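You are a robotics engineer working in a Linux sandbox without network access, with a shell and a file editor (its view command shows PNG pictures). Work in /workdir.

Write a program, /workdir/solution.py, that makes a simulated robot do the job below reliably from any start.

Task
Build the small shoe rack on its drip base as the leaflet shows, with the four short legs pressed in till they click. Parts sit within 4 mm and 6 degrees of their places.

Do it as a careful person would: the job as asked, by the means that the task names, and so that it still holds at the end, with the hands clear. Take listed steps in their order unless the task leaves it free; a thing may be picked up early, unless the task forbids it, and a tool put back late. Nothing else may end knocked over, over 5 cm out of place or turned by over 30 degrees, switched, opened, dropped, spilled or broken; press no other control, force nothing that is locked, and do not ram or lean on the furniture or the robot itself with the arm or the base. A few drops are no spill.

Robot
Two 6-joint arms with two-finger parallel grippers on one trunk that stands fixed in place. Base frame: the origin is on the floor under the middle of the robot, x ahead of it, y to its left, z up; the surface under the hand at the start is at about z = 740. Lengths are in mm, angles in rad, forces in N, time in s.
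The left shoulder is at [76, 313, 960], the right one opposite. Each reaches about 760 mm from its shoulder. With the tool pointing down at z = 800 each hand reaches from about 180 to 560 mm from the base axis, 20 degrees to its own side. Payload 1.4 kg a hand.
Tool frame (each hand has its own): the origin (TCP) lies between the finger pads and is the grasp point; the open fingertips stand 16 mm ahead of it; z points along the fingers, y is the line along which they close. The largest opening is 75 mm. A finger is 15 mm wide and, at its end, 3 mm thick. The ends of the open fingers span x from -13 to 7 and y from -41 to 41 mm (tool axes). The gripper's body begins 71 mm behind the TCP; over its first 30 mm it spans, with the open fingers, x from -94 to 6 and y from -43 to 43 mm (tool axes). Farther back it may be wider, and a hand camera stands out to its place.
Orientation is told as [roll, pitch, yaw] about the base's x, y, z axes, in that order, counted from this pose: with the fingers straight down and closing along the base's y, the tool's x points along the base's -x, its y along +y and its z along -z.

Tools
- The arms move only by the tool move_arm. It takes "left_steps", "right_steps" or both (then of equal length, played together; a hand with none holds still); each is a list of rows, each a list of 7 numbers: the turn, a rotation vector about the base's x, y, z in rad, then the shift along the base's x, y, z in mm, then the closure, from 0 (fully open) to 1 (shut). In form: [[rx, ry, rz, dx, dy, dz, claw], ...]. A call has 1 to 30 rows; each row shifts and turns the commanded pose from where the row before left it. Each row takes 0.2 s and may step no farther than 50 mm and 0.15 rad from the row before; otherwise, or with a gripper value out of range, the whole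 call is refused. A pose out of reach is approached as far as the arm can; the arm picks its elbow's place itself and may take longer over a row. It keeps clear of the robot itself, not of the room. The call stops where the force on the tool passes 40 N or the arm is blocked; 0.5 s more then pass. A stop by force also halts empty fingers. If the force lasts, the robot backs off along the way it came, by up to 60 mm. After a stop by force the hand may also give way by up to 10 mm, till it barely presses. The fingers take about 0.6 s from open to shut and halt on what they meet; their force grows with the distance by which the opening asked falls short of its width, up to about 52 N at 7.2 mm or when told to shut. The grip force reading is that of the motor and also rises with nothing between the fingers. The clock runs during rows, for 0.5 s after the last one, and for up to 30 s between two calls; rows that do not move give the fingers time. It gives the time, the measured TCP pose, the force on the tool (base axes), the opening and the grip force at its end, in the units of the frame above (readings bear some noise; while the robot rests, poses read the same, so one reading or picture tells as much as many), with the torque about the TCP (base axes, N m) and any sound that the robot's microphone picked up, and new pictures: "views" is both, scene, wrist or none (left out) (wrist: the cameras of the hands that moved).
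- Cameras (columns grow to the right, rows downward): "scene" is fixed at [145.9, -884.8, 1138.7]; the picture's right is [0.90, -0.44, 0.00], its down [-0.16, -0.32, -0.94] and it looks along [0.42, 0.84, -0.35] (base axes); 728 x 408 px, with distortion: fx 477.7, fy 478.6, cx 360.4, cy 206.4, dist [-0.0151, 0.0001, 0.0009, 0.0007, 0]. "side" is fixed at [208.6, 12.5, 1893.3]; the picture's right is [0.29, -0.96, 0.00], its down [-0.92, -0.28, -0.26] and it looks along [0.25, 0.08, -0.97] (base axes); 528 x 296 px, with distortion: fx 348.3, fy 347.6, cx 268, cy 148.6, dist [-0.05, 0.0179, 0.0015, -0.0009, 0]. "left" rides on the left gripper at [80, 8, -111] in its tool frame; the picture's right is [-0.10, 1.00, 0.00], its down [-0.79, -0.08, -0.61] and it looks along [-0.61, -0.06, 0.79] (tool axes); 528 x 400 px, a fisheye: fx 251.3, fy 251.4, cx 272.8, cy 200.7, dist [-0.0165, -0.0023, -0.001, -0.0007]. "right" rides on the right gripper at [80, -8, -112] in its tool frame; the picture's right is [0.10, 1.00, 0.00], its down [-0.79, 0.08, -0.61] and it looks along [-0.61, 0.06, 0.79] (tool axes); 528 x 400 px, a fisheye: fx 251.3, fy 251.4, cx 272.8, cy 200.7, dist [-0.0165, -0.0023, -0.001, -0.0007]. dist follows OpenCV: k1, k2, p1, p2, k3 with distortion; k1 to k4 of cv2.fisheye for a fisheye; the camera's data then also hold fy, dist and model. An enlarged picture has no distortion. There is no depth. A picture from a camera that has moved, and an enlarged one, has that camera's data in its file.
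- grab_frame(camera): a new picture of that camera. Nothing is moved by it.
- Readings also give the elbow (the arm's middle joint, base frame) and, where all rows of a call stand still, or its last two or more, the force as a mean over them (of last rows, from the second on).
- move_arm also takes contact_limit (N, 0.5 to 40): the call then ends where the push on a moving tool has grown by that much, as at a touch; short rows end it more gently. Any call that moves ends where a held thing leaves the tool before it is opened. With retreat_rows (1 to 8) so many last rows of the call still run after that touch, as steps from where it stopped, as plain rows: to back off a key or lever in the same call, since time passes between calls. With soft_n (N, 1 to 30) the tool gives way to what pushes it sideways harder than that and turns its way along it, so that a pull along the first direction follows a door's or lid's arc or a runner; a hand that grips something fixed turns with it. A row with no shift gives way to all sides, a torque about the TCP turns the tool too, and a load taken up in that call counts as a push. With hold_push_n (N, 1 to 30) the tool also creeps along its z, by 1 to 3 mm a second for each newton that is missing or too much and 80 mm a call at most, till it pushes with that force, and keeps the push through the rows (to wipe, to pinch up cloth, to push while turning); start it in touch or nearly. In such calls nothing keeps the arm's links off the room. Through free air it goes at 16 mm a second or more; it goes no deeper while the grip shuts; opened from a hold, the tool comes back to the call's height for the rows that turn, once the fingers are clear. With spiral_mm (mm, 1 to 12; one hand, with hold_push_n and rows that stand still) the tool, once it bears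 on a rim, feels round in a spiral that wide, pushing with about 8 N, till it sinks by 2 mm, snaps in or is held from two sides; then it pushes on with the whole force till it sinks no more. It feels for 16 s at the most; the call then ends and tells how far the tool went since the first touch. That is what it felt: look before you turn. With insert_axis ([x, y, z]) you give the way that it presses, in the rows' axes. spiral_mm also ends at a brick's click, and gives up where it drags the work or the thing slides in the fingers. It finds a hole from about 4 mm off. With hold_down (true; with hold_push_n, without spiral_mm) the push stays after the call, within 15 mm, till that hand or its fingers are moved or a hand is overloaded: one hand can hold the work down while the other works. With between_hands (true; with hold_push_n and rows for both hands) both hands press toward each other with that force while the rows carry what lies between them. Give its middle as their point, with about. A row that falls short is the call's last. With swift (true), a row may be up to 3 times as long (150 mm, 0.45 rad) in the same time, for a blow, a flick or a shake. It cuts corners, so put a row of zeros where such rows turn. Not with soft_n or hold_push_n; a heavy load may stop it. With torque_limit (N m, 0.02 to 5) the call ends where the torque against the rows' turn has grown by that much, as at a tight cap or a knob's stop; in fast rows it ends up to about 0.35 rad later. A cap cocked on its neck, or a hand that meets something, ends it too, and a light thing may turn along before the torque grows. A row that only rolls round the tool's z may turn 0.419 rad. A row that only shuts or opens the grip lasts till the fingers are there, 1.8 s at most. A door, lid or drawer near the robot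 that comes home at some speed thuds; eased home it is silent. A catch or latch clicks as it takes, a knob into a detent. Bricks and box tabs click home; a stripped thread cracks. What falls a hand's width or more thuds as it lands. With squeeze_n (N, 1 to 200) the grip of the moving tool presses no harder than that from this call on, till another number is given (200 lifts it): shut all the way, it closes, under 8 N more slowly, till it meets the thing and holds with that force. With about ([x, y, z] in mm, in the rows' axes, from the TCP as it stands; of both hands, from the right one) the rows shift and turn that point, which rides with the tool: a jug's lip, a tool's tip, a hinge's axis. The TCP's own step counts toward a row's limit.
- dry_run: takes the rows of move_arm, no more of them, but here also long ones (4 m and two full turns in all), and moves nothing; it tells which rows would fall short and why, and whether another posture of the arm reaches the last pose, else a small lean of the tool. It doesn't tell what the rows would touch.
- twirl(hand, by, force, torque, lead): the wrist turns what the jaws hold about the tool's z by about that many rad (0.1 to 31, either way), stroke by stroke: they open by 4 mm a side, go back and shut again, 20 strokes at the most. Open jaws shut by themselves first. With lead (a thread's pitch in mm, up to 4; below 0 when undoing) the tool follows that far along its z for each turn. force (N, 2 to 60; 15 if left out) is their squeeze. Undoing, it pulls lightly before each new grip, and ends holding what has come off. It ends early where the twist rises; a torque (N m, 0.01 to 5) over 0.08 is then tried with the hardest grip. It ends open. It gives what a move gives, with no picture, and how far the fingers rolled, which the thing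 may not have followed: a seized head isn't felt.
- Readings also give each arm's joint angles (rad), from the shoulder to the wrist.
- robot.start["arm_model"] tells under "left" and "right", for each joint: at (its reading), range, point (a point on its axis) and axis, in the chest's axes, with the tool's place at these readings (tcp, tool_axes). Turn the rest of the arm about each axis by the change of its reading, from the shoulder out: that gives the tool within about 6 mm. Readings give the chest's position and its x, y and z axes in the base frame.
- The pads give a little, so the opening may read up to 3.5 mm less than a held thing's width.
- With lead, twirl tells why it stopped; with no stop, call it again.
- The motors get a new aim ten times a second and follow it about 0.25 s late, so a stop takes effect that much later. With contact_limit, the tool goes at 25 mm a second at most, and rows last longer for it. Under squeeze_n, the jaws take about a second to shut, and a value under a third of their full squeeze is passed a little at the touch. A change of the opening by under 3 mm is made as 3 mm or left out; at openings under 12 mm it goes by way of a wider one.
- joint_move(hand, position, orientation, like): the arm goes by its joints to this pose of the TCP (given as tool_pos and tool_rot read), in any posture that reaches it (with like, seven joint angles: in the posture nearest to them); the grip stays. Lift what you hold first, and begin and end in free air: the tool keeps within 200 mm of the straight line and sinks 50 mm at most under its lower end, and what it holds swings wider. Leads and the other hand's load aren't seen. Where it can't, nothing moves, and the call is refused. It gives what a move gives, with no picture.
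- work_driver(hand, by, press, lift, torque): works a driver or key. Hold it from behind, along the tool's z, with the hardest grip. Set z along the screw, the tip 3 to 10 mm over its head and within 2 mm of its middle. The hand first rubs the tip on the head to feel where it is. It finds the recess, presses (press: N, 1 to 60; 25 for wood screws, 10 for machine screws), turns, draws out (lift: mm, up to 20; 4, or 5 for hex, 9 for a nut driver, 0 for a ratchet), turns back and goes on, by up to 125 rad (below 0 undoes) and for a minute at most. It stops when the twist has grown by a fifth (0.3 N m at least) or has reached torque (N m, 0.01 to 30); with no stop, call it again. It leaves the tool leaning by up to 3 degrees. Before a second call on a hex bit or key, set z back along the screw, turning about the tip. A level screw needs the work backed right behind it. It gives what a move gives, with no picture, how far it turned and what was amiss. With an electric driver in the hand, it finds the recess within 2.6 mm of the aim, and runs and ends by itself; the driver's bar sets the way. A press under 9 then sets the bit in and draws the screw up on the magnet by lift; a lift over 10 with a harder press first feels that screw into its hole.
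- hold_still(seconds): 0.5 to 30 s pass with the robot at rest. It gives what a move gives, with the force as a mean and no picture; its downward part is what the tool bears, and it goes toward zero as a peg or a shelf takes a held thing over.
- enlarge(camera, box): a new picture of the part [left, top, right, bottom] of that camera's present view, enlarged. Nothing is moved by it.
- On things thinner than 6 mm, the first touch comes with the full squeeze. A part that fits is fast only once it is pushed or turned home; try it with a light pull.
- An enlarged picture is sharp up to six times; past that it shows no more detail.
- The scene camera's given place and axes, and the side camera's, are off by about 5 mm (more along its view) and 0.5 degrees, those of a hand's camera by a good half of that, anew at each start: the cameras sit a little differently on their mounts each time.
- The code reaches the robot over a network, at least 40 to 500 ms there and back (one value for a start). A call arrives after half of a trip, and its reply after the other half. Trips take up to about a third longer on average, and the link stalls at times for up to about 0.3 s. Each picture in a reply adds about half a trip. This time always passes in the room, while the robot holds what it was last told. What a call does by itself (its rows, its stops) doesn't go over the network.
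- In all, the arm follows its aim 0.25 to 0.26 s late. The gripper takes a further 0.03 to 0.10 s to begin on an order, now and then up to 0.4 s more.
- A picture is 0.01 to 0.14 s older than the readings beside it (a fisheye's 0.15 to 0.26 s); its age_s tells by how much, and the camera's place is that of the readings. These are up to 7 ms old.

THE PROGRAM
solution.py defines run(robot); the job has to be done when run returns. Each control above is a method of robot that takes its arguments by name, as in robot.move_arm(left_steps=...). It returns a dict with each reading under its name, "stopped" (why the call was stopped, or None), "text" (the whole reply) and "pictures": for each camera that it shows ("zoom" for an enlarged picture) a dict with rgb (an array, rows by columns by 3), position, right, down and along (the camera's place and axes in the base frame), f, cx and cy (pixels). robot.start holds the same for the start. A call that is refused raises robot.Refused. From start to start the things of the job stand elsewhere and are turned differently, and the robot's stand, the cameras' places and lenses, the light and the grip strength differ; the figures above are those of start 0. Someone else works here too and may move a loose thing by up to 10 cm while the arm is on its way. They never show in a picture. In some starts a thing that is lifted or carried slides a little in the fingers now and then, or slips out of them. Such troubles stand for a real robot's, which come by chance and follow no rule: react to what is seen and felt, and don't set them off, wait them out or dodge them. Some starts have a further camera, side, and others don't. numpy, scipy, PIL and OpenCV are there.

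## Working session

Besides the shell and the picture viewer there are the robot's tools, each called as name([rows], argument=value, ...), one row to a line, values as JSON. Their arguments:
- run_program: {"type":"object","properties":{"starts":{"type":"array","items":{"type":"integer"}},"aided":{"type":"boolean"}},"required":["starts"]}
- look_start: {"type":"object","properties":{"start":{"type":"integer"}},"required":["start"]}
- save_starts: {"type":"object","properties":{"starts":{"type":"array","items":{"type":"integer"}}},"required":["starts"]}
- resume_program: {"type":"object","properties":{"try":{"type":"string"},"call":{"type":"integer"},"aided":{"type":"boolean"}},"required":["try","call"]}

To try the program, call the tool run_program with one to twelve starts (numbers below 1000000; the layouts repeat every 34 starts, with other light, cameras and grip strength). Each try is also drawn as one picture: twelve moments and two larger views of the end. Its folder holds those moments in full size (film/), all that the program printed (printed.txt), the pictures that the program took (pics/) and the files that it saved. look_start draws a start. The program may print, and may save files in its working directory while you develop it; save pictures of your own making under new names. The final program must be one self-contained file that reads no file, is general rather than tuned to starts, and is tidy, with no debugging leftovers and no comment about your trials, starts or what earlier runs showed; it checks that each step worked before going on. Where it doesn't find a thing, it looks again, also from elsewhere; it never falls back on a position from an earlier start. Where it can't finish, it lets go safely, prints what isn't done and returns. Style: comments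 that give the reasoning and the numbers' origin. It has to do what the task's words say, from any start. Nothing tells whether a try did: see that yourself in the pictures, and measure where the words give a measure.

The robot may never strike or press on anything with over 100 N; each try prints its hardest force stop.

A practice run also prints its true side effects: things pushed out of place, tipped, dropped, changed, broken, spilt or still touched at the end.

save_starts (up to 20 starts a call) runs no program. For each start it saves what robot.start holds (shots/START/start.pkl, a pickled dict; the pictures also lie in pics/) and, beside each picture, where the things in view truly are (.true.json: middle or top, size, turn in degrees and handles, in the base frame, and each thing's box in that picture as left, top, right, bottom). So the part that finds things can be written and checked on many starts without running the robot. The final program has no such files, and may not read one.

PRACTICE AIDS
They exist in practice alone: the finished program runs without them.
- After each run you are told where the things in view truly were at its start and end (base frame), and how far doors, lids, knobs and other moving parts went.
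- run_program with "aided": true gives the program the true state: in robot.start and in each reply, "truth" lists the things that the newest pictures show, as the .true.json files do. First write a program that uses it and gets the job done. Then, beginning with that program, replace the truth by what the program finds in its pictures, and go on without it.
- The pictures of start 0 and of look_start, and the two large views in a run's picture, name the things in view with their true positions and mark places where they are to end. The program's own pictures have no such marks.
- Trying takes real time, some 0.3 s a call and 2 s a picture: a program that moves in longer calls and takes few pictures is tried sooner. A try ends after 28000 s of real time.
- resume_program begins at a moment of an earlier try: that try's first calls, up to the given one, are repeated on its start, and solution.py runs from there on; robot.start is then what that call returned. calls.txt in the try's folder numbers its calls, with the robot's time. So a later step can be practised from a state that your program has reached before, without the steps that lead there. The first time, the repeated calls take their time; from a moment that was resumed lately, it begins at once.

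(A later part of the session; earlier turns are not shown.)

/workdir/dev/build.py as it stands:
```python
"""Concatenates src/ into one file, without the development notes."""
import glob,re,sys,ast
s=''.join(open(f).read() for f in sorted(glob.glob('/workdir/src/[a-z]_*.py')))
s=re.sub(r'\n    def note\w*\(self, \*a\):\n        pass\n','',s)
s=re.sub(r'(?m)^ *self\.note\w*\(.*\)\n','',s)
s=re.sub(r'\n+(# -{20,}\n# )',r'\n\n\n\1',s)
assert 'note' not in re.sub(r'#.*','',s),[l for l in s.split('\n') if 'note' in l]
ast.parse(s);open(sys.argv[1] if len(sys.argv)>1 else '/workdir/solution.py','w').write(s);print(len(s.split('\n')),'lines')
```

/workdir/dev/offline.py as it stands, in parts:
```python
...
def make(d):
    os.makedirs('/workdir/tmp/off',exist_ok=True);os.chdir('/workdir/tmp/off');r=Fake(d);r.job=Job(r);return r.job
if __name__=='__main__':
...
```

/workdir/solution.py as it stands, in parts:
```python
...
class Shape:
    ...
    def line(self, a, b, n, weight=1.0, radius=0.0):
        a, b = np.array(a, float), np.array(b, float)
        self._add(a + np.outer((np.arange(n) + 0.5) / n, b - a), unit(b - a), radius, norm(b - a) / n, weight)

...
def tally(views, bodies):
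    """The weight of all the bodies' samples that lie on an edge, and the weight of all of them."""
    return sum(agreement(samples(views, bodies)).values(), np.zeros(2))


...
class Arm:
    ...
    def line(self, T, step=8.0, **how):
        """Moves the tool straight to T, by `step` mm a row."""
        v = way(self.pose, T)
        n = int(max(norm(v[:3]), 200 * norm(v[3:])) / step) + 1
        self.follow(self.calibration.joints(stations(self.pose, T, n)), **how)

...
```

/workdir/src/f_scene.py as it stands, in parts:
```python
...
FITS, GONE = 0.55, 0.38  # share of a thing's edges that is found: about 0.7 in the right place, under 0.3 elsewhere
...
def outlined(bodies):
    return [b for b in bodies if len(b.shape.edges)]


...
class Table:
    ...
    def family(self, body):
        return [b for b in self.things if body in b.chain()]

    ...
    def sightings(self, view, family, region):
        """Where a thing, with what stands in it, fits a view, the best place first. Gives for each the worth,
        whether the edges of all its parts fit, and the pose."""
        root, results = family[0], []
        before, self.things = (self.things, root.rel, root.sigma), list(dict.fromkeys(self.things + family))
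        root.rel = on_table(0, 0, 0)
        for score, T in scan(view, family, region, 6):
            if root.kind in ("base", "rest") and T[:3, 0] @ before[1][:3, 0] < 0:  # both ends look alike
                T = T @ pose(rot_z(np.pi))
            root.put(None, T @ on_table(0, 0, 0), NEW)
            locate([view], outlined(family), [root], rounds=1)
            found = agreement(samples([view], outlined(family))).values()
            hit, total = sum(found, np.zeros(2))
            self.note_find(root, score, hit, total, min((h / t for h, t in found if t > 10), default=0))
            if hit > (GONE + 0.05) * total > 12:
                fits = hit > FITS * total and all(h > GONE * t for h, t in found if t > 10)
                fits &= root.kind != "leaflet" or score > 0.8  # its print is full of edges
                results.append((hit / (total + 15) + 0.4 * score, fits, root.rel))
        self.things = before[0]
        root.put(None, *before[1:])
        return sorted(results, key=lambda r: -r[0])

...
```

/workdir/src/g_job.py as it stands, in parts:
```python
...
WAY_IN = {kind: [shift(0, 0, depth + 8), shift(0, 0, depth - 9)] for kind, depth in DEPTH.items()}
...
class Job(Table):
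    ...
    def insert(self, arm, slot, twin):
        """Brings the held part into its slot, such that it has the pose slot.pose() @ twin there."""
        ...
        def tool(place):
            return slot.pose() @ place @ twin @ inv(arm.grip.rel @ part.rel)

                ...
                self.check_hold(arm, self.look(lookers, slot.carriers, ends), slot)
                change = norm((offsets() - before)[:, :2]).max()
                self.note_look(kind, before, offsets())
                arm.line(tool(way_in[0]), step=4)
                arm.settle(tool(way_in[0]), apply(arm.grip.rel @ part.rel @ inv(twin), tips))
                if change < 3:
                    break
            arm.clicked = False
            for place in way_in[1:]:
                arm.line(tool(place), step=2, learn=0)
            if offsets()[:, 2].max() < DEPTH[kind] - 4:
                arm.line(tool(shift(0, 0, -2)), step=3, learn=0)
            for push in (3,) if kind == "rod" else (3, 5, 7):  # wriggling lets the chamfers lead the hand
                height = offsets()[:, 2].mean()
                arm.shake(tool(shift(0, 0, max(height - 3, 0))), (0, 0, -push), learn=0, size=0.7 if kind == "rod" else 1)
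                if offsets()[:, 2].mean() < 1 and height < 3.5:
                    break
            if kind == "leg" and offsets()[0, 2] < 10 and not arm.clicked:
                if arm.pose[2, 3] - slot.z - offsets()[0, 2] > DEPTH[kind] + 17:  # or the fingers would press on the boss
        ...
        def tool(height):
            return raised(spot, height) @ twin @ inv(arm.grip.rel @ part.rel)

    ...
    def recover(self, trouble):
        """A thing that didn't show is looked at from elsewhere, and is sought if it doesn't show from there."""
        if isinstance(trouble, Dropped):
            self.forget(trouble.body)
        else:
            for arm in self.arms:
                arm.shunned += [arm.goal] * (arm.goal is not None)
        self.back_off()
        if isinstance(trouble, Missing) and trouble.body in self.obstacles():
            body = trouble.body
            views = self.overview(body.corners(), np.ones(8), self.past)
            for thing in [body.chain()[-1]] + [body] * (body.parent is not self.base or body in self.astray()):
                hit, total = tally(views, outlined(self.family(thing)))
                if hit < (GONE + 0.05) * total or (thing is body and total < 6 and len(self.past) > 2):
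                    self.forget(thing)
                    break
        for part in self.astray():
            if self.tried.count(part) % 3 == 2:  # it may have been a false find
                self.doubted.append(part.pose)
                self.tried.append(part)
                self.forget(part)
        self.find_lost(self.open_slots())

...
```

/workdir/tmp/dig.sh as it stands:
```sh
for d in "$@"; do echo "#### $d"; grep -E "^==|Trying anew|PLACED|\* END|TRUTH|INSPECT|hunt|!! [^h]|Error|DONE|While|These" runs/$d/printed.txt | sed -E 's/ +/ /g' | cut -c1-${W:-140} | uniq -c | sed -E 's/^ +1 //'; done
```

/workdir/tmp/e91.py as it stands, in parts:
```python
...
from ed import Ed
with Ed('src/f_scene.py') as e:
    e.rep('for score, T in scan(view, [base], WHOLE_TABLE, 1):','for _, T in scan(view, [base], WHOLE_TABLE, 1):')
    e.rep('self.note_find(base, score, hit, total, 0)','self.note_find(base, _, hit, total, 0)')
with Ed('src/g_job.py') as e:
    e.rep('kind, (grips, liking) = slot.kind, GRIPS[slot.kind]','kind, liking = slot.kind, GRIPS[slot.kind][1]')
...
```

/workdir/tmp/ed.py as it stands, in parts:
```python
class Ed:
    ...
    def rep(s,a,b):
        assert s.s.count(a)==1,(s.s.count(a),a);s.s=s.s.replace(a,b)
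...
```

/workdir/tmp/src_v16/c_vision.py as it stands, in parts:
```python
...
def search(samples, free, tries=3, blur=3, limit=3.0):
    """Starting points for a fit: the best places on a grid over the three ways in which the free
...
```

```bash
cd /workdir; sed -n 556,642p runs/055_start207/printed.txt | grep -v "find " | cut -c1-170
```

```text
    [310] go l [618.0 172.4 946.7] err [0.6 0.5 0.9 -0.2 0.4 0.3] q [-0.29  0.65  1.26  0.43  0.31  0.44] t 771.3
  [313] look34 x3 r[-0.0 1.0 -0.3 0.1 0.0 0.0] l[-1.0 -0.1 1.3 0.0 -0.1 0.1] bar:0.63[0.1 0.4 -0.5 0.1 -0.4 -0.2] bar:-1.00[-0.0 0.3 0.2 0.1 0.0 0.0] base:0.56[-0.0 0.2 0
    * rod [ 1.4 -3.9 33.8] [ 2.  -4.3 19.4] -> [ 0.2 -6.3 32.9] [ 5.  -6.5 22.1]
    [314] line r [663.2 2.7 846.0] err [0.1 2.1 2.4 0.2 -0.1 0.4] F [ 2.  2. -1.] 
    [315] shake r [663.2 2.7 846.0] err [-0.1 -0.7 -1.5 -0.0 0.0 -0.1] F [ 1.  0. -1.] ()
  [317] look35 x2 r[-0.4 0.6 -0.4 -0.0 0.0 0.0] l[0.8 -0.2 -0.3 -0.2 -0.1 -0.2] bar:0.63[-0.0 0.2 -0.0 -0.0 -0.2 -0.1] bar:-1.00[-0.2 0.1 0.0 -0.0 0.0 -0.1] base:0.51[0.2
    * rod [ 0.  -4.2 34.5] [ 0.5 -4.6 18.5] -> [-0.  -5.5 33.2] [ 2.3 -5.8 20.2]
    [318] line r [663.9 2.3 845.3] err [0.5 1.1 2.1 0.1 -0.2 0.0] F [-2. -1. -0.] 
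    [319] shake r [663.9 2.3 845.3] err [-0.7 -1.7 -2.6 -0.0 0.4 -0.2] F [-2. -0. -0.] ()
    [320] shake r [663.9 2.3 845.3] err [0.7 -0.5 -0.2 0.1 -0.1 0.1] F [ 0.  0. -1.] ()
    [321] shake r [663.9 2.3 845.3] err [-0.7 0.6 -1.3 -0.1 0.2 0.1] F [-1. -0. -1.] ()
    [322] line r [663.9 2.3 828.8] err [0.7 0.7 8.6 0.0 -0.3 0.1] F [-4. -2.  1.] 
    [323] line r [665.6 -5.0 828.8] err [1.6 1.3 6.2 -0.3 -0.9 -0.0] F [0. 0. 2.] 
    [324] line r [665.5 -4.5 821.5] err [2.0 1.0 10.0 0.5 -0.8 0.1] F [-2. -1.  0.] 
    [325] shake r [665.0 -2.5 828.5] err [-2.7 -0.7 -6.5 0.1 0.4 0.1] F [ 0. -0.  0.] ((0, 0, -3),)
  [327] look36 x2 r[0.5 -0.3 0.1 -0.0 -0.1 -0.0] l[0.4 -1.4 0.0 0.1 -0.2 -0.1] bar:0.60[-0.2 -0.8 -0.1 0.1 -0.1 0.1] bar:-1.00[0.3 0.1 -0.0 0.0 -0.0 0.0] base:0.68[-0.3 -
    * in [-1.4  1.5  1.8] [5.4 1.4 7.5]
    [328] relax r [0.7 -0.4 1.9 0.0 0.0 0.0] bias [3.0 1.4 9.4 1.1 -0.2 -0.3] F [ 1.  1. -1.]
    [329] line r [663.5 -3.9 851.4] err [0.2 -0.6 -2.0 -0.4 0.7 -0.0] F [-2. -1. -1.] 
    [330] shake r [663.3 3.2 851.3] err [-0.0 -0.3 2.6 -0.1 -0.0 0.2] F [-2. -2.  1.] ()
    [330] open l 0 -> 0.0 [0.0 0.0 0.0 0.0 0.0 0.0]
    [331] open l 0 -> 0.0 [0.0 0.0 0.0 0.0 0.0 0.0]
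    [331] go l [640.2 197.6 888.6] err [0.0 -1.4 0.5 0.0 -0.0 -0.2] q [-0.21  0.66  1.67 -0.21  0.27  0.79] t 813.8
  [334] look37 x3 r[-0.1 0.0 -0.3 0.0 0.0 -0.0] l[-0.2 0.4 1.5 -0.1 0.3 0.0] bar:0.77[0.4 0.6 0.2 0.2 0.3 0.1] bar:-1.00[-0.2 -0.2 0.0 -0.0 0.0 -0.0] base:0.73[0.2 0.2 0.
    * rod [ 0.5 -4.5 44.4] [-0.4 -4.9 28.9] -> [ 3.3 -4.5 46.8] [-4.7 -5.5 23.3]
    [335] line r [662.5 2.8 846.6] err [2.3 0.2 7.9 0.5 -0.6 0.0] F [-1. -0.  0.] 
    [336] shake r [662.5 2.8 846.6] err [-1.1 0.6 -3.0 -0.3 0.2 0.1] F [-1. -0.  0.] ()
    [337] shake r [662.5 2.8 846.6] err [-2.2 -1.9 -6.5 -0.2 0.4 -0.1] F [-2. -0. -1.] ()
    [338] shake r [662.5 2.8 846.6] err [0.8 1.1 3.6 0.2 -0.1 -0.2] F [2. 1. 0.] ()
  [340] look38 x2 r[-0.2 0.2 -0.4 -0.0 0.1 0.0] l[0.4 0.6 -2.0 0.1 0.1 0.0] bar:0.78[0.3 0.7 -0.1 -0.1 0.1 -0.2] bar:-1.00[-0.3 0.0 0.0 -0.0 0.0 -0.0] base:0.56[0.3 0.1 0
    * rod [-1.4 -5.7 40.2] [-0.6 -6.1 22.9] -> [-1.4 -8.9 39.2] [-0.3 -9.3 22.6]
    [341] line r [663.1 -0.1 846.9] err [0.4 0.2 -0.6 -0.0 -0.2 0.1] F [ 2.  1. -1.] 
  [343] look39 x2 r[0.0 0.0 -0.3 -0.0 0.0 -0.0] l[-0.3 0.6 -0.3 -0.3 0.1 0.1] bar:0.81[0.2 -0.3 0.0 0.2 -0.2 0.2] bar:-1.00[-0.2 0.1 0.0 0.0 -0.0 0.0] base:0.54[0.2 -0.1 
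    * rod [-0.3 -4.9 35.3] [-0.6 -5.3 19.4] -> [-0.3 -6.4 35.7] [-1.3 -6.9 18.5]
    [344] line r [663.1 -1.7 846.9] err [-0.2 -1.7 -2.7 -0.2 0.4 -0.2] F [ 3.  1. -1.] 
    [345] shake r [663.1 -1.7 846.9] err [0.4 -0.2 0.7 -0.0 0.0 -0.0] F [-2. -0. -1.] ()
    [346] line r [663.1 -1.7 830.4] err [0.8 1.0 6.3 0.2 -0.6 0.0] F [-1.  0.  1.] 
    [347] line r [664.8 -9.0 830.4] err [-1.8 3.3 -0.4 0.4 -0.2 0.3] F [ 1.  1. -0.] 
    [348] line r [664.6 -8.4 823.2] err [0.1 3.3 7.4 0.5 -0.4 0.7] F [-1. -2.  0.] 
    [349] shake r [664.2 -6.5 827.7] err [0.2 -0.4 -0.5 -0.1 -0.5 0.1] F [3. 2. 2.] ((0, 0, -3),)
  [351] look40 x2 r[0.4 -0.3 0.0 -0.0 -0.1 -0.0] l[-0.4 -0.0 -1.1 0.4 0.1 0.0] bar:0.76[0.1 -0.3 -0.0 0.0 0.3 -0.0] bar:-1.00[0.1 0.1 0.0 0.0 -0.0 0.0] base:0.67[-0.1 -0.
    * in [-1.7  5.6  5.2] [ 1.   5.5 11.7]
    [352] relax r [0.9 0.7 2.5 -0.1 -0.2 0.2] bias [3.2 2.8 9.9 1.3 -0.4 -0.4] F [ 2.  2. -1.]
    [353] line r [665.7 -6.5 852.7] err [1.6 0.8 -1.8 -0.1 0.3 0.0] F [ 0. -1. -1.] 
Trying anew: the rod doesn't go in.
CHECKPOINT call 353 t 852.7 pics 84 cpu 115
    [354] relax l [-1.3 -1.2 0.5 0.0 -0.0 -0.2] bias [0.5 0.6 1.1 0.0 -0.3 -0.1] F [-0.  0. -1.]
    [355] relax r [-1.1 0.8 -0.6 -0.2 0.4 0.1] bias [2.3 2.3 10.9 0.8 -0.4 -0.4] F [-1.  1.  1.]
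CHECKPOINT call 355 t 854.5 pics 84 cpu 115
== rod cost 0.7 right [-0. -1.  3.] z[ 0.    0.34 -0.94] 
    [357] go r [661.6 4.3 852.3] err [1.6 1.2 7.5 -1.0 1.3 -0.4] q [ 0.58  1.08  1.08  0.1  -0.7  -1.84] t 865.7
    [358] shake r [661.6 4.3 852.3] err [-1.3 0.9 -3.5 -0.3 0.8 0.2] F [-0.  0. -0.] ()
    [358] open l 0 -> 0.0 [0.0 0.0 0.0 0.0 0.0 0.0]
    [359] open l 0 -> 0.0 [0.0 0.0 0.0 0.0 0.0 0.0]
    [359] go l [656.7 218.7 916.5] err [0.7 0.5 -0.2 -0.1 -0.3 0.2] q [-0.08  0.79  1.16  0.36 -0.28 -0.24] t 872.8
  [362] look41 x3 r[-0.3 0.0 -0.6 -0.1 -0.1 0.1] l[-1.1 -1.9 0.4 0.0 -0.1 -0.1] bar:0.60[-0.1 -0.5 0.0 -0.2 -0.5 0.0] bar:0.54[0.3 0.2 -0.0 -0.0 -0.1 -0.0] base:0.65[-0.4
    * rod [ 1.5 -6.  38.2] [ 0.7 -6.4 22.8] -> [ 0.5 -5.3 37.2] [ 0.5 -5.6 22.2]
    [363] line r [660.6 4.9 846.5] err [-0.3 0.3 1.5 -0.2 0.5 -0.1] F [-0. -1.  0.] 
    [364] line r [660.6 4.9 830.0] err [0.0 0.5 5.2 -0.1 -0.3 0.2] F [1. 0. 1.] 
    [365] line r [662.2 -2.4 830.0] err [0.1 0.3 1.1 -0.0 -0.5 -0.1] F [ 0. -0.  0.] 
    [366] line r [662.1 -1.8 822.5] err [1.3 1.5 5.8 0.4 -0.7 0.3] F [-2. -3.  0.] 
    [367] shake r [661.7 0.1 825.3] err [-1.8 0.4 -7.8 0.1 0.3 0.6] F [-1. -1. -0.] ((0, 0, -3),)
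    * in [ 3.3 -0.8 -0.5] [ 0.1 -0.8 -1.4]
    [368] relax r [0.5 0.1 1.5 0.0 -0.1 -0.0] bias [2.4 0.8 7.2 -0.9 0.1 0.7] F [ 0. -0. -1.]
    [369] open r 24 -> 24.0 [0.3 -0.5 -0.4 0.0 -0.0 0.0]
    [370] line r [632.9 6.0 833.5] err [1.5 0.4 1.4 0.2 -0.1 -0.0] F [ 2.  2. -1.] 
  [373] look42 x3 r[0.0 0.5 -0.7 0.0 0.0 -0.0] l[1.6 0.6 -0.3 -0.1 0.1 0.0] bar:0.57[-0.3 -0.1 0.1 -0.1 -0.2 -0.2] bar:0.75[-0.4 0.3 0.0 -0.2 0.3 -0.2] rod:0.87[0.0 0.7 -
    * PLACED rod 0.87 [-0.3  0.6 -0.4] [-0.1  0.6  0.1]
CHECKPOINT call 373 t 892.1 pics 90 cpu 119
```

```bash
cd /workdir; cat > tmp/rodstat.py <<'E'
import re,glob,numpy as np
rows=[]
for f in sorted(glob.glob('runs/0[45]*/printed.txt')):
    L=open(f,errors='ignore').read().split('\n');kind=None
    for i,l in enumerate(L):
        if l.startswith('== '): kind=l.split()[1];hdr=l
        if kind=='rod' and re.match(r'\s+\* in ',l):
            # walk back to collect lines after the last look/settle
            j=i-1;seq=[]
            while j>0 and not re.match(r'\s+\* rod',L[j]): seq.append(L[j]);j-=1
            seq=seq[::-1]
            lines=[s for s in seq if ' line ' in s]
            if len(lines)<4: continue
            def err(s): return np.array(re.search(r'err \[(.*?)\]',s).group(1).split(),float)
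            def pos(s): return np.array(re.search(r'line . \[(.*?)\]',s).group(1).split(),float)
            z=[float(x.split()[-1]) for x in re.findall(r'\[(.*?)\]',l)[:2]]
            rows.append((f.split('/')[1],pos(lines[1]),err(lines[1]),err(lines[2]),err(lines[3]),z))
print(len(rows))
ok=np.array([max(r[5])<7 for r in rows]);e=np.array([r[2][2] for r in rows]);x=np.array([r[1][0] for r in rows])
for a,b in ((-9,0),(0,1),(1,2),(2,3),(3,4),(4,5),(5,6),(6,8),(8,20)):
    m=(e>=a)&(e<b);print(a,b,m.sum(),(~ok[m]).sum(),np.round(x[m].mean()) if m.any() else '')
for r in rows:
    if max(r[5])>=7: print(r[0],r[1],r[2][:3],r[3][:3],r[4][:3],r[5])
E
python3 tmp/rodstat.py
```

```text
293
-9 0 38 1 510.0
0 1 14 1 531.0
1 2 38 1 520.0
2 3 35 0 531.0
3 4 44 6 548.0
4 5 34 1 561.0
5 6 21 4 583.0
6 8 45 26 578.0
8 20 24 21 570.0
041_start45 [535.6 -75.6 830.3] [2.6 2.3 6.6] [2.5 2.7 5.6] [3.1 1.2 4.8] [0.9, 13.8]
041_start45 [537.  -75.8 828.6] [5.  2.4 8.5] [4.8 2.4 7.6] [4.5 1.2 7.1] [13.9, 10.7]
041_start45 [535.3 -75.3 829. ] [2.  1.9 7.4] [2.5 1.7 5.4] [3.7 0.2 5.1] [2.5, 11.2]
041_start45 [535.4 -76.3 829.2] [3.3 2.2 8.3] [3.1 2.6 7.5] [4.1 0.9 7.5] [3.8, 14.3]
041_start45 [534.5 -71.5 828.6] [1.9 1.9 6. ] [1.7 2.1 4.9] [3.7 0.3 4.5] [9.3, 10.9]
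041_start45 [534.5 -72.9 828.5] [1.6 2.3 6.8] [3.1 3.3 5.5] [3.3 1.1 5.1] [1.5, 11.7]
041_start45 [537.4 -75.  829.5] [3.4 3.9 6.5] [3.1 2.9 3.8] [ 2.1 -0.4  4.5] [0.2, 13.4]
041_start45 [537.3 -75.2 829.8] [2.6 1.7 8.6] [2.5 1.8 5.1] [4.2 1.3 5. ] [3.1, 12.5]
041_start45 [534.9 -74.  828.5] [1.9 2.4 7. ] [2.  1.6 5.9] [ 3.  -0.4  5.8] [2.6, 10.6]
041_start45 [535.2 -75.2 828.5] [2.2 1.3 7.2] [1.6 1.5 6.1] [2.9 0.2 6.8] [1.9, 12.2]
041_start45 [533.4 -73.1 828.3] [1.9 1.3 6.6] [1.5 1.  4.8] [1.6 1.3 5.4] [1.3, 11.0]
041_start45 [533.6 -73.  828.1] [2.3 1.4 6.8] [2.3 2.1 5.7] [ 2.6 -0.7  6.3] [2.5, 11.8]
041_start45 [536.3 -73.5 830. ] [2.9 2.  5.9] [1.7 1.  2.6] [ 2.  -0.4  2.7] [0.4, 12.8]
041_start45 [537.2 -74.1 828.8] [3.  1.9 7.7] [4.1 3.2 4.6] [ 4.6 -0.   5.4] [6.0, 12.8]
041_start45 [536.9 -75.9 829. ] [5.5 2.4 9.3] [4.7 2.4 8.3] [4.8 1.5 7. ] [7.1, 15.4]
041_start45 [536.6 -73.9 829.1] [3.  2.  7.9] [3.  2.3 6.9] [4.2 1.3 6. ] [9.0, 12.0]
041_start45 [537.2 -75.4 830.9] [2.3 1.6 7. ] [3.7 3.3 4.5] [3.5 2.2 4.4] [-0.3, 11.8]
041_start45 [537.1 -75.1 829.9] [3.3 2.3 8.5] [4.3 2.4 2.8] [3.7 1.9 3.6] [0.3, 12.8]
041_start45 [536.5 -74.9 828.2] [2.4 2.2 7.9] [3.5 3.5 5.6] [3.9 1.  4.8] [10.0, 12.4]
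041_start45 [536.2 -74.1 828.8] [3.6 3.2 8.4] [3.  3.2 5.8] [3.3 2.6 5.1] [7.6, 11.8]
041_start45 [534.3 -75.1 828.8] [2.  2.1 7.7] [2.3 0.6 6.3] [ 2.2 -0.4  4.9] [3.1, 12.2]
041_start45 [534.3 -75.4 828.8] [1.9 1.2 7.3] [2.2 1.6 6.2] [ 2.9 -0.5  6.7] [3.5, 12.2]
041_start45 [532.9 -73.8 828.4] [2.3 1.  7.1] [1.4 2.1 5.5] [1.8 0.1 4.6] [3.7, 10.8]
041_start45 [533.8 -72.9 827.9] [2.1 2.2 7.3] [1.9 1.1 5.8] [2.2 0.1 5.1] [1.5, 12.1]
041_start45 [536.6 -73.5 829.5] [3.6 1.8 6.4] [2.7 2.8 3.6] [3.1 1.8 3.8] [-0.4, 13.6]
041_start45 [537.2 -74.5 829. ] [4.8 3.  5.8] [3.5 1.9 2. ] [ 3.6 -2.5  2.6] [1.3, 13.6]
041_start45 [537.  -75.3 829.5] [2.7 2.1 7.9] [2.6 2.5 5.9] [3.5 1.7 5.3] [-0.3, 14.3]
041_start45 [537.6 -75.  828.6] [3.5 1.4 8.6] [3.5 2.1 6.2] [4.8 2.2 6.4] [14.1, 11.6]
041_start45 [532.3 -27.6 827.4] [ 2.2 -1.8  9.9] [ 2.7 -1.2  7.5] [ 4.  -6.8  9.5] [7.1, 9.8]
041_start45 [532.7 -27.5 827.3] [ 1.9 -1.  10.5] [ 4.2 -1.5  9. ] [ 4.7 -6.3  9.7] [12.9, 10.7]
041_start45 [534.2 -27.3 826.8] [ 2.2 -2.4  9.1] [ 2.6 -2.1  7.5] [ 3.5 -6.4  6. ] [12.1, 12.3]
041_start45 [534.2 -27.7 827.5] [ 2.4 -0.9  8.7] [ 2.6 -0.9  7.3] [ 3.1 -7.   7.4] [3.2, 11.8]
041_start45 [532.7 -27.3 825.9] [ 3.4 -1.  10.2] [ 3.1 -1.3  8.5] [ 2.2 -7.4 10. ] [8.1, 11.0]
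041_start45 [533.  -27.4 825.9] [ 3.1 -1.5 11. ] [ 2.6 -2.   8.9] [ 2.  -6.6  9.2] [9.0, 10.9]
041_start45 [533.3 -27.1 826.6] [ 3.3 -1.1  9.6] [ 4.6 -1.1  8.6] [ 4.1 -7.2  8.5] [13.2, 11.0]
041_start45 [533.9 -27.4 826.2] [ 3.6 -0.4 10.1] [ 4.7 -2.1  9.1] [ 4.8 -7.6  9.4] [12.7, 11.6]
041_start45 [534.4 -28.1 826.4] [ 1.2 -0.9  7.1] [ 1.8 -0.8  6.6] [ 1.7 -7.   7.9] [2.3, 12.4]
041_start45 [534.3 -27.7 826.5] [ 1.1 -0.7  7.7] [ 1.1 -1.2  4.5] [ 1.4 -7.4  3.7] [11.8, 11.7]
046_start14 [615.7 -46.6 830.4] [0.1 0.6 3.4] [ 0.6 -1.4  2.3] [2.7 1.  9.2] [6.2, 7.0]
046_start41 [666.7  31.6 829.7] [-0.8 -0.1  5.5] [-0.7  5.1  6.5] [1.1 1.1 9.6] [11.5, 10.8]
046_start44 [576.  -37.5 831.3] [0.  0.6 6.7] [-1.   1.1 -0.2] [0.3 0.4 6.6] [5.0, 8.0]
046_start51 [596.6  23.8 966.7] [-0.7  0.3  3. ] [-0.3 -1.8  6.6] [1.  1.3 5.6] [1.4, 9.8]
046_start51 [597.7  25.4 965.6] [ 0.4 -0.3 -0.9] [ 0.2 -1.3  6.8] [2.2 1.5 6.4] [2.7, 12.9]
051_start55 [640.5 -34.6 828.9] [2.4 1.8 8.7] [2.  1.2 8.1] [2.1 3.2 7. ] [6.0, 11.9]
051_start56 [629.9 -55.7 965.3] [0.5 0.1 5.4] [0.3 1.  4.7] [1.5 1.6 5.8] [1.5, 11.7]
051_start57 [677.1 -86.9 829.5] [ 1.6 -0.7  6.3] [ 1.  -1.1  4.3] [4.4 0.9 8.8] [15.1, 9.7]
051_start57 [634.2 -85.2 831.9] [ 1.6 -0.2  8.4] [ 2.7 -1.   9.2] [ 2.1 -0.6  8.6] [7.1, 3.0]
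051_start58 [467.5 -59.3 831.1] [ 0.3 -1.1  4.7] [ 3.5 -1.2  6.4] [ 3.  -3.3  6.7] [7.9, 11.6]
051_start62 [594.4  64.1 968. ] [-0.9  0.5  7.6] [-0.9 -2.5  7. ] [0.4 2.5 6.5] [5.6, 11.8]
051_start62 [556.8  83.3 964.8] [0.4 0.5 6.5] [ 0.4 -0.4  6. ] [1.5 3.1 6.2] [0.6, 11.2]
051_start64 [618.3 139.3 827.9] [ 1.8  2.1 14.9] [0.6 2.  6.1] [1.8 0.  9.5] [5.1, 9.3]
051_start64 [654.5  95.4 961.3] [ 0.8 -0.7 11.7] [0.1 1.1 5.6] [ 1.1 -1.3 10.4] [11.1, 11.6]
051_start66 [570.2 -35.1 828.8] [0.4 0.1 3.4] [0.  1.8 4. ] [1.7 1.1 6. ] [1.4, 12.8]
051_start68 [580.3  13.8 964.7] [ 0.9  0.2 -0. ] [ 1.3 -1.   0.1] [ 3.8 -0.3  9. ] [18.2, 10.1]
053_start69 [550.4  37.6 963.6] [ 0.  -0.7  3.7] [ 0.6 -0.2  4.6] [ 1.6 -0.4  8.3] [8.5, 0.5]
053_start71 [586.6 -21.4 829.9] [ 0.2 -0.4  3.8] [ 0.6 -1.   3.4] [ 0.3 -0.8  3.9] [3.5, 7.0]
053_start71 [ 6.643e+02 -3.000e-01  9.636e+02] [-0.4 -0.7  1.2] [-0.4 -0.5  3. ] [ 0.6 -0.6  5.7] [3.7, 9.2]
053_start77 [618.5  13.  964.4] [ 0.9 -0.5  3.8] [0.6 0.1 4.3] [2.  2.3 7.1] [1.9, 12.0]
055_start207 [663.9   2.3 828.8] [0.7 0.7 8.6] [1.6 1.3 6.2] [ 2.  1. 10.] [1.8, 7.5]
055_start207 [663.1  -1.7 830.4] [0.8 1.  6.3] [-1.8  3.3 -0.4] [0.1 3.3 7.4] [5.2, 11.7]
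055_start207 [621.8  -6.1 830. ] [ 3.3  1.7 10.2] [3.3 2.2 8. ] [ 4.2 -0.5  9.1] [8.8, 12.7]
```

```bash
cd /workdir; grep -n "def agreement" -A22 src/c_vision.py; grep -n "def tally" -A6 src/c_vision.py; grep -n "def samples" -A12 src/c_vision.py; grep -n "rest" src/b_shapes.py src/c_vision.py | head -20; ls runs/055_start207/ck | head -30; ls runs/055_start204/ck | head -30
```

```text
255:def agreement(sets, within=1.0):
256-    """For each body: the weight of its samples that lie on an edge, and the weight of all of them."""
257-    result = {}
258-    for s in sets:
259-        offset, sure, odds = s.edges(s.places()[2], 2)
260-        hit = ((np.minimum(3 * sure, 1) * np.exp(-0.5 * (offset / within) ** 2)).max(1) - ODDS * odds[:, 2]) * s.weight
261-        both = np.stack([np.bincount(s.owner, part, len(s.bodies)) for part in (hit, s.weight)], 1)
262-        for k, body in enumerate(s.bodies):
263-            result[body] = result.get(body, 0) + both[k]
264-    return result
265-
266-
267-def tally(views, bodies):
268-    """The weight of all the bodies' samples that lie on an edge, and the weight of all of them."""
269-    return sum(agreement(samples(views, bodies)).values(), np.zeros(2))
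270-
271-
272-def search(samples, free, tries=3, blur=3, limit=3.0):
273-    """Starting points for a fit: the best places on a grid over the three ways in which the free
274-    bodies, within `limit` standard deviations, move the samples the most."""
275-    pixels, J = samples.motion(free)
276-    keep = np.argsort(-samples.weight * np.random.default_rng(0).random(len(pixels)))[:350]
277-    pixels, J, normals, sides, weight = (part[keep] for part in (pixels, J, samples.normals, samples.sides, samples.weight))
267:def tally(views, bodies):
268-    """The weight of all the bodies' samples that lie on an edge, and the weight of all of them."""
269-    return sum(agreement(samples(views, bodies)).values(), np.zeros(2))
270-
271-
272-def search(samples, free, tries=3, blur=3, limit=3.0):
273-    """Starting points for a fit: the best places on a grid over the three ways in which the free
338:def samples(views, bodies, free=None):
339-    """With `free`, only the samples that those bodies move in the picture."""
340-    sets = []
341-    for view in views:
342-        shown = [b for b in bodies if not free or any((f in b.chain()) != (f in view.eye.chain()) for f in free)]
343-        sets += [Samples(view, shown)] if shown else []
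344-    return [s for s in sets if len(s.weight) > 5]
345-
346-
347-def merit(sets, free):
348-    return sum(hit for hit, _ in agreement(sets).values()) - surprise(strain(free))
349-
350-
src/b_shapes.py:10:NOTCHES = np.array([shift(x, 0, 23) for x in np.linspace(-95, 95, 6)])  # where the rods lie on their rest
src/b_shapes.py:294:          # the rods' rest: two notched cross-bars on a spine, with y along the rods
src/b_shapes.py:295:          "rest": block_shape(([-116, 98, 0], [116, 122, 19]), ([-116, -122, 0], [116, -98, 19]),
src/c_vision.py:131:        """Offsets (px) and sureness of the clearest edges along each normal that have the expected stuff on
src/c_vision.py:518:        return np.minimum(map_coordinates(self.grid, cells, order=1, mode="nearest"), points[..., 2] - TABLE)
src/c_vision.py:536:    """Up to 1500 points on the rays of odd pixels, near enough to something to be on a part that rests there."""
src/c_vision.py:553:    """Poses, the best first, at which a part could rest and would fill the odd spots in these (view, odd map)
0022_66.4.pkl
0042_122.7.pkl
0057_156.3.pkl
0075_198.9.pkl
0105_248.4.pkl
0137_334.0.pkl
0168_407.3.pkl
0190_472.0.pkl
0208_520.9.pkl
0236_587.1.pkl
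0264_649.9.pkl
0296_729.0.pkl
0353_852.7.pkl
0355_854.5.pkl
0373_892.1.pkl
0428_1011.4.pkl
0462_1088.8.pkl
0495_1169.3.pkl
0517_1217.3.pkl
0548_1293.8.pkl
0579_1371.6.pkl
0605_1435.9.pkl
0635_1507.8.pkl
0655_1559.0.pkl
0685_1628.1.pkl
0715_1699.9.pkl
0745_1772.8.pkl
0779_1851.7.pkl
0812_1930.3.pkl
0832_1976.9.pkl
0023_76.5.pkl
0046_141.5.pkl
0070_203.4.pkl
0102_282.6.pkl
0128_349.9.pkl
0153_410.4.pkl
0184_480.1.pkl
0215_554.9.pkl
0244_624.4.pkl
0276_697.4.pkl
0310_775.2.pkl
0346_853.9.pkl
0372_913.4.pkl
0401_986.6.pkl
0428_1051.2.pkl
0455_1113.9.pkl
0486_1189.2.pkl
0516_1257.2.pkl
0555_1343.6.pkl
0588_1407.5.pkl
0628_1507.1.pkl
0646_1547.9.pkl
```

```bash
cd /workdir; python3 - <<'E'
import sys;sys.path.insert(0,'/workdir/tmp')
from ed import Ed
with Ed('src/f_scene.py') as e:
    e.rep("""                fits &= root.kind != "leaflet" or score > 0.8  # its print is full of edges
""","""                fits &= root.kind != "leaflet" or score > 0.8  # its print is full of edges
                fits &= root.kind != "rest" or all(t > 10 for _, t in found)  # some of its rods fit a notch further, too
""")
with Ed('src/g_job.py') as e:
    e.rep("""                hit, total = tally(views, outlined(self.family(thing)))
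                if hit < (GONE + 0.05)""","""                shown = outlined(self.family(thing))  # what the part stood in is judged by the others in it
                hit, total = tally(views, [b for b in shown if b is thing or b is not body] or shown)
                if hit < (GONE + 0.05)""")
    e.rep("""            for place in way_in[1:]:
                arm.line(tool(place), step=2, learn=0)
""","""            for place in way_in[1:]:  # friction may leave a rod's low end over its wall; the slide makes up for that
                arm.line(tool(place), step=2, learn=0.6 * (place is WAY_IN["rod"][1]))
""")
E
diff -r src tmp/src_v16; echo 055 > dev/from.txt; cp dev/stub_job.py solution.py; cat dev/inject.py | grep -v '^#' | head
```

```text
diff -r src/f_scene.py tmp/src_v16/f_scene.py
319d318
<                 fits &= root.kind != "rest" or all(t > 10 for _, t in found)  # some of its rods fit a notch further, too
diff -r src/g_job.py tmp/src_v16/g_job.py
219,220c219,220
<             for place in way_in[1:]:  # friction may leave a rod's low end over its wall; the slide makes up for that
<                 arm.line(tool(place), step=2, learn=0.6 * (place is WAY_IN["rod"][1]))
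---
>             for place in way_in[1:]:
>                 arm.line(tool(place), step=2, learn=0)
598,599c598
<                 shown = outlined(self.family(thing))  # what the part stood in is judged by the others in it
<                 hit, total = tally(views, [b for b in shown if b is thing or b is not body] or shown)
---
>                 hit, total = tally(views, outlined(self.family(thing)))
import drops
def limit(job,n):
    left=len(job.empty_slots());f=Job.next_step
    def g(self):
        if len(self.empty_slots())<=left-n: raise DeadEnd('LIMIT')
        return f(self)
    Job.next_step=g
```

resume_program(try="055_start207", call=296, aided=true)

```text
start 207: the program ran to its end; ended at 2134 s after 591 calls; force stops 0; side effects: none; picture: runs/056_start207/film.png
truly, at the start (base frame, mm): drip base middle [700.0, -23.0, 754.0], turned -81.0 degrees; long post middle [647.0, 401.0, 811.0], turned -76.0 degrees; long post middle [658.0, 356.0, 811.0], turned -76.0 degrees; long post middle [669.0, 311.0, 811.0], turned -76.0 degrees; long post middle [680.0, 265.0, 811.0], turned -76.0 degrees; side bar middle [454.0, 72.0, 762.0], turned 0.0 degrees; side bar middle [438.0, -122.0, 762.0], turned -180.0 degrees; shelf rod middle [525.0, -308.0, 763.0], turned -2.0 degrees; shelf rod middle [524.0, -346.0, 763.0], turned -2.0 degrees; shelf rod middle [523.0, -384.0, 763.0], turned -2.0 degrees; side bar middle [517.0, 43.0, 762.0], turned 175.0 degrees; side bar middle [500.0, -168.0, 762.0], turned 162.0 degrees; shelf rod middle [522.0, -422.0, 763.0], turned -2.0 degrees; shelf rod middle [521.0, -460.0, 763.0], turned -2.0 degrees; shelf rod middle [520.0, -498.0, 763.0], turned -2.0 degrees; hoop handle middle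 [542.0, 303.0, 784.0], turned 14.0 degrees
truly, at the end (base frame, mm): drip base middle [627.0, -10.0, 754.0], turned -77.0 degrees; long post middle [730.0, -146.0, 877.0], turned 177.0 degrees; long post middle [662.0, 156.0, 877.0], turned -93.0 degrees; long post middle [525.0, 125.0, 877.0], turned -92.0 degrees; long post middle [593.0, -177.0, 877.0], turned -152.0 degrees; side bar middle [593.0, 141.0, 944.0], turned -77.0 degrees; side bar middle [661.0, -162.0, 944.0], turned 103.0 degrees; shelf rod middle [666.0, -2.0, 817.0], turned 103.0 degrees; shelf rod middle [628.0, -11.0, 817.0], turned 103.0 degrees; shelf rod middle [627.0, -12.0, 951.0], turned 103.0 degrees; side bar middle [593.0, 141.0, 810.0], turned -77.0 degrees; side bar middle [661.0, -162.0, 810.0], turned 103.0 degrees; shelf rod middle [588.0, -20.0, 951.0], turned 103.0 degrees; shelf rod middle [589.0, -20.0, 817.0], turned 103.0 degrees; shelf rod middle [667.0, -3.0, 951.0], turned 103.0 degrees; hoop handle middle [661.0, -162.0, 984.0], turned -77.0 degrees
                                                                                                                                                                                                                                                                                                                                                                                                                                                                                                                                                                                                                                                                                                                                                                                                                                                                                                                                                                                                                                                                                                                                                                                                                                                                                                                                                                               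                                                                                                                                                                                                                                                                                                                                                                                                                                                                                                                                                                                                                                                                                                                                                                                                                                                                                                                                                                                                                                                                                                                                                                                   DONE TRUTH 15 parts, worst 2.2 OK
```

```bash
cd /workdir; W=120 bash tmp/dig.sh 056_start207; sed -i "s#runs/0\[45\]\*#runs/056*#" tmp/rodstat.py; cat >> tmp/rodstat.py <<'E'
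print()
for r in rows: print(r[0],r[1],r[2][:3],r[3][:3],r[4][:3],r[5])
E
python3 tmp/rodstat.py | tail -12; python3 dev/build.py; cp solution.py tmp/sol_v17.py; rm -rf tmp/src_v17; cp -r src tmp/src_v17; wc solution.py
```

```text
#### 056_start207
== rod cost 0.8 right [-0. -1. 3.] z[ 0. 0.34 -0.94] 
 * PLACED rod 0.71 [-0.5 0.1 0.3] [-0.2 0.1 0.7]
== rod cost 0.8 right [-0. -1. 3.] z[ 0. 0.34 -0.94] 
 * PLACED rod 0.74 [-0.1 0.7 0.7] [-0.1 0.7 0.7]
== rod cost 0.9 right [-0. -1. 3.] z[ 0. 0.34 -0.94] 
 * PLACED rod 0.72 [-0.5 -0.1 0.1] [-0.2 -0.1 0.1]
 * END y-40 z817 look52 0.87 vs 0.72 true dz 0
 * END y0 z817 look52 0.68 vs 0.57 true dz 0
 * END y40 z817 look52 0.82 vs 0.52 true dz 0
== post cost 5.1 left [ 0. 0. 94.] z[ 0.64 0. -0.77] HANDOVER [500. 0. 900.] z[ 0.84 -0.48 -0.26] [ 0. 0. 110.] z[ 0.94 
== post cost 0.9 right [ 0. 0. 110.] z[ 0.94 0. -0.34] 
 * PLACED post 0.88 [-0.8 -0.4 1.3]
== post cost 0.8 left [ 0. 0. 94.] z[ 0.77 0. -0.64] 
 * PLACED post 0.85 [ 0.2 0.4 -0. ]
== post cost 1.7 left [ 0. 0. 94.] z[ 0.94 0. -0.34] 
 * PLACED post 0.96 [-0. -0. 0.6]
== post cost 0.7 left [ 0. 0. 94.] z[ 0.64 0. -0.77] 
 * PLACED post 0.81 [-0.5 -0.4 0.6]
== bar cost 1.3 right [ 0. 0. 27.] z[ 0. -0.77 -0.64] 
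 * PLACED bar 0.72 [0.2 0.1 0.3] [-0. 0.1 0. ]
== restage bar cost 1.6 right [ 0. 0. 27.] z[ 0. 0.5 -0.87] -> [ 455. -150.] -135
== bar cost 1.0 left [ 0. 0. 27.] z[ 0. 0.64 -0.77] 
 * PLACED bar 0.75 [0.5 0.4 0. ] [ 0.9 0.4 -0. ]
== rod cost 0.9 right [-0. -1. 3.] z[ 0. 0.34 -0.94] 
 * PLACED rod 0.77 [-0.4 -1.2 0.4] [-0. -1.2 -0.4]
== rod cost 2.5 right [-0. -1. 3.] z[ 0. 0.5 -0.87] 
 * PLACED rod 0.82 [ 0.1 1.7 -0.2] [ 0.2 1.7 -0.3]
== rod cost 2.5 right [-0. -1. 3.] z[ 0. 0.5 -0.87] 
 * PLACED rod 0.76 [ 0.3 1.8 -0.3] [ 0.4 1.8 -1.8]
 * END y-40 z951 look93 0.99 vs 0.65 true dz 0
 * END y0 z951 look93 0.92 vs 0.63 true dz 0
 * END y40 z951 look93 1.01 vs 0.76 true dz 0
== handle cost 6.4 left [ 0. -35. 67.] z[ 0. 0.64 -0.77] HANDOVER [ 500. 0. 1060.] z[ 0.43 -0.75 -0.5 ] [ 0. -35. 67.] z
== handle cost 0.9 right [ 0. -35. 67.] z[ 0. 0.77 -0.64] 
 * PLACED handle 0.83 [0.7 1.4 0.4] [0.6 1.4 0.3]
== handle cost 2.9 left [ 0. 0. 67.] z[-0.13 0.87 -0.48] 
 * PLACED handle 0.86 [-0.1 -0.4 -0.9] [-0.4 -0.4 -0.9]
INSPECT l0.00/0 l0.08/0 l0.25/2 l0.34/2 b0.58/83 b0.72/113 r0.51/118 r0.55/102 r0.87/41 p0.71/7 p0.72/12 p0.77/22 p0.66/
 DONE TRUTH 15 parts, worst 2.2 OK
8 20 3 2 652.0
056_start207 [662.9   4.1 829.5] [ 1.  -0.3  8.9] [2. 1. 5.] [1.7 1.4 6.9] [9.2, 9.2]
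056_start207 [665.7   3.5 962.2] [ 1.6  0.9 10.7] [2.6 0.8 5.3] [1.7 0.3 6.9] [3.5, 9.6]

056_start207 [662.9   4.1 829.5] [ 1.  -0.3  8.9] [2. 1. 5.] [1.7 1.4 6.9] [9.2, 9.2]
056_start207 [662.7   3.4 830.5] [-0.1 -0.4  2.4] [0.3 1.5 0.8] [0.6 0.5 4.4] [0.3, -1.1]
056_start207 [627.4  -8.8 827.3] [1.5 1.3 8.6] [-0.3  2.1  3.6] [-0.7  2.9  4.9] [0.8, -1.3]
056_start207 [582.4 -16.  830.8] [-0.1  0.8  3.6] [-0.8  2.9  1.1] [-1.   2.   1.3] [0.3, -1.0]
056_start207 [665.7   3.5 962.2] [ 1.6  0.9 10.7] [2.6 0.8 5.3] [1.7 0.3 6.9] [3.5, 9.6]
056_start207 [666.1   3.  962. ] [-2.3  0.   5.9] [-0.7  1.1  4.8] [0.8 0.1 7.9] [-0.0, 0.5]
056_start207 [625.2  -8.2 964.1] [-1.1 -0.1 -1.1] [0.1 0.9 2.3] [ 0.8 -0.6  5. ] [-1.2, -0.5]
056_start207 [587.5 -17.2 963.6] [-0.5  0.7  2.5] [ 0.8 -0.4 -1. ] [-0.2  0.   1.7] [-1.0, -1.2]
2963 lines
  2962  20893 159522 solution.py
```

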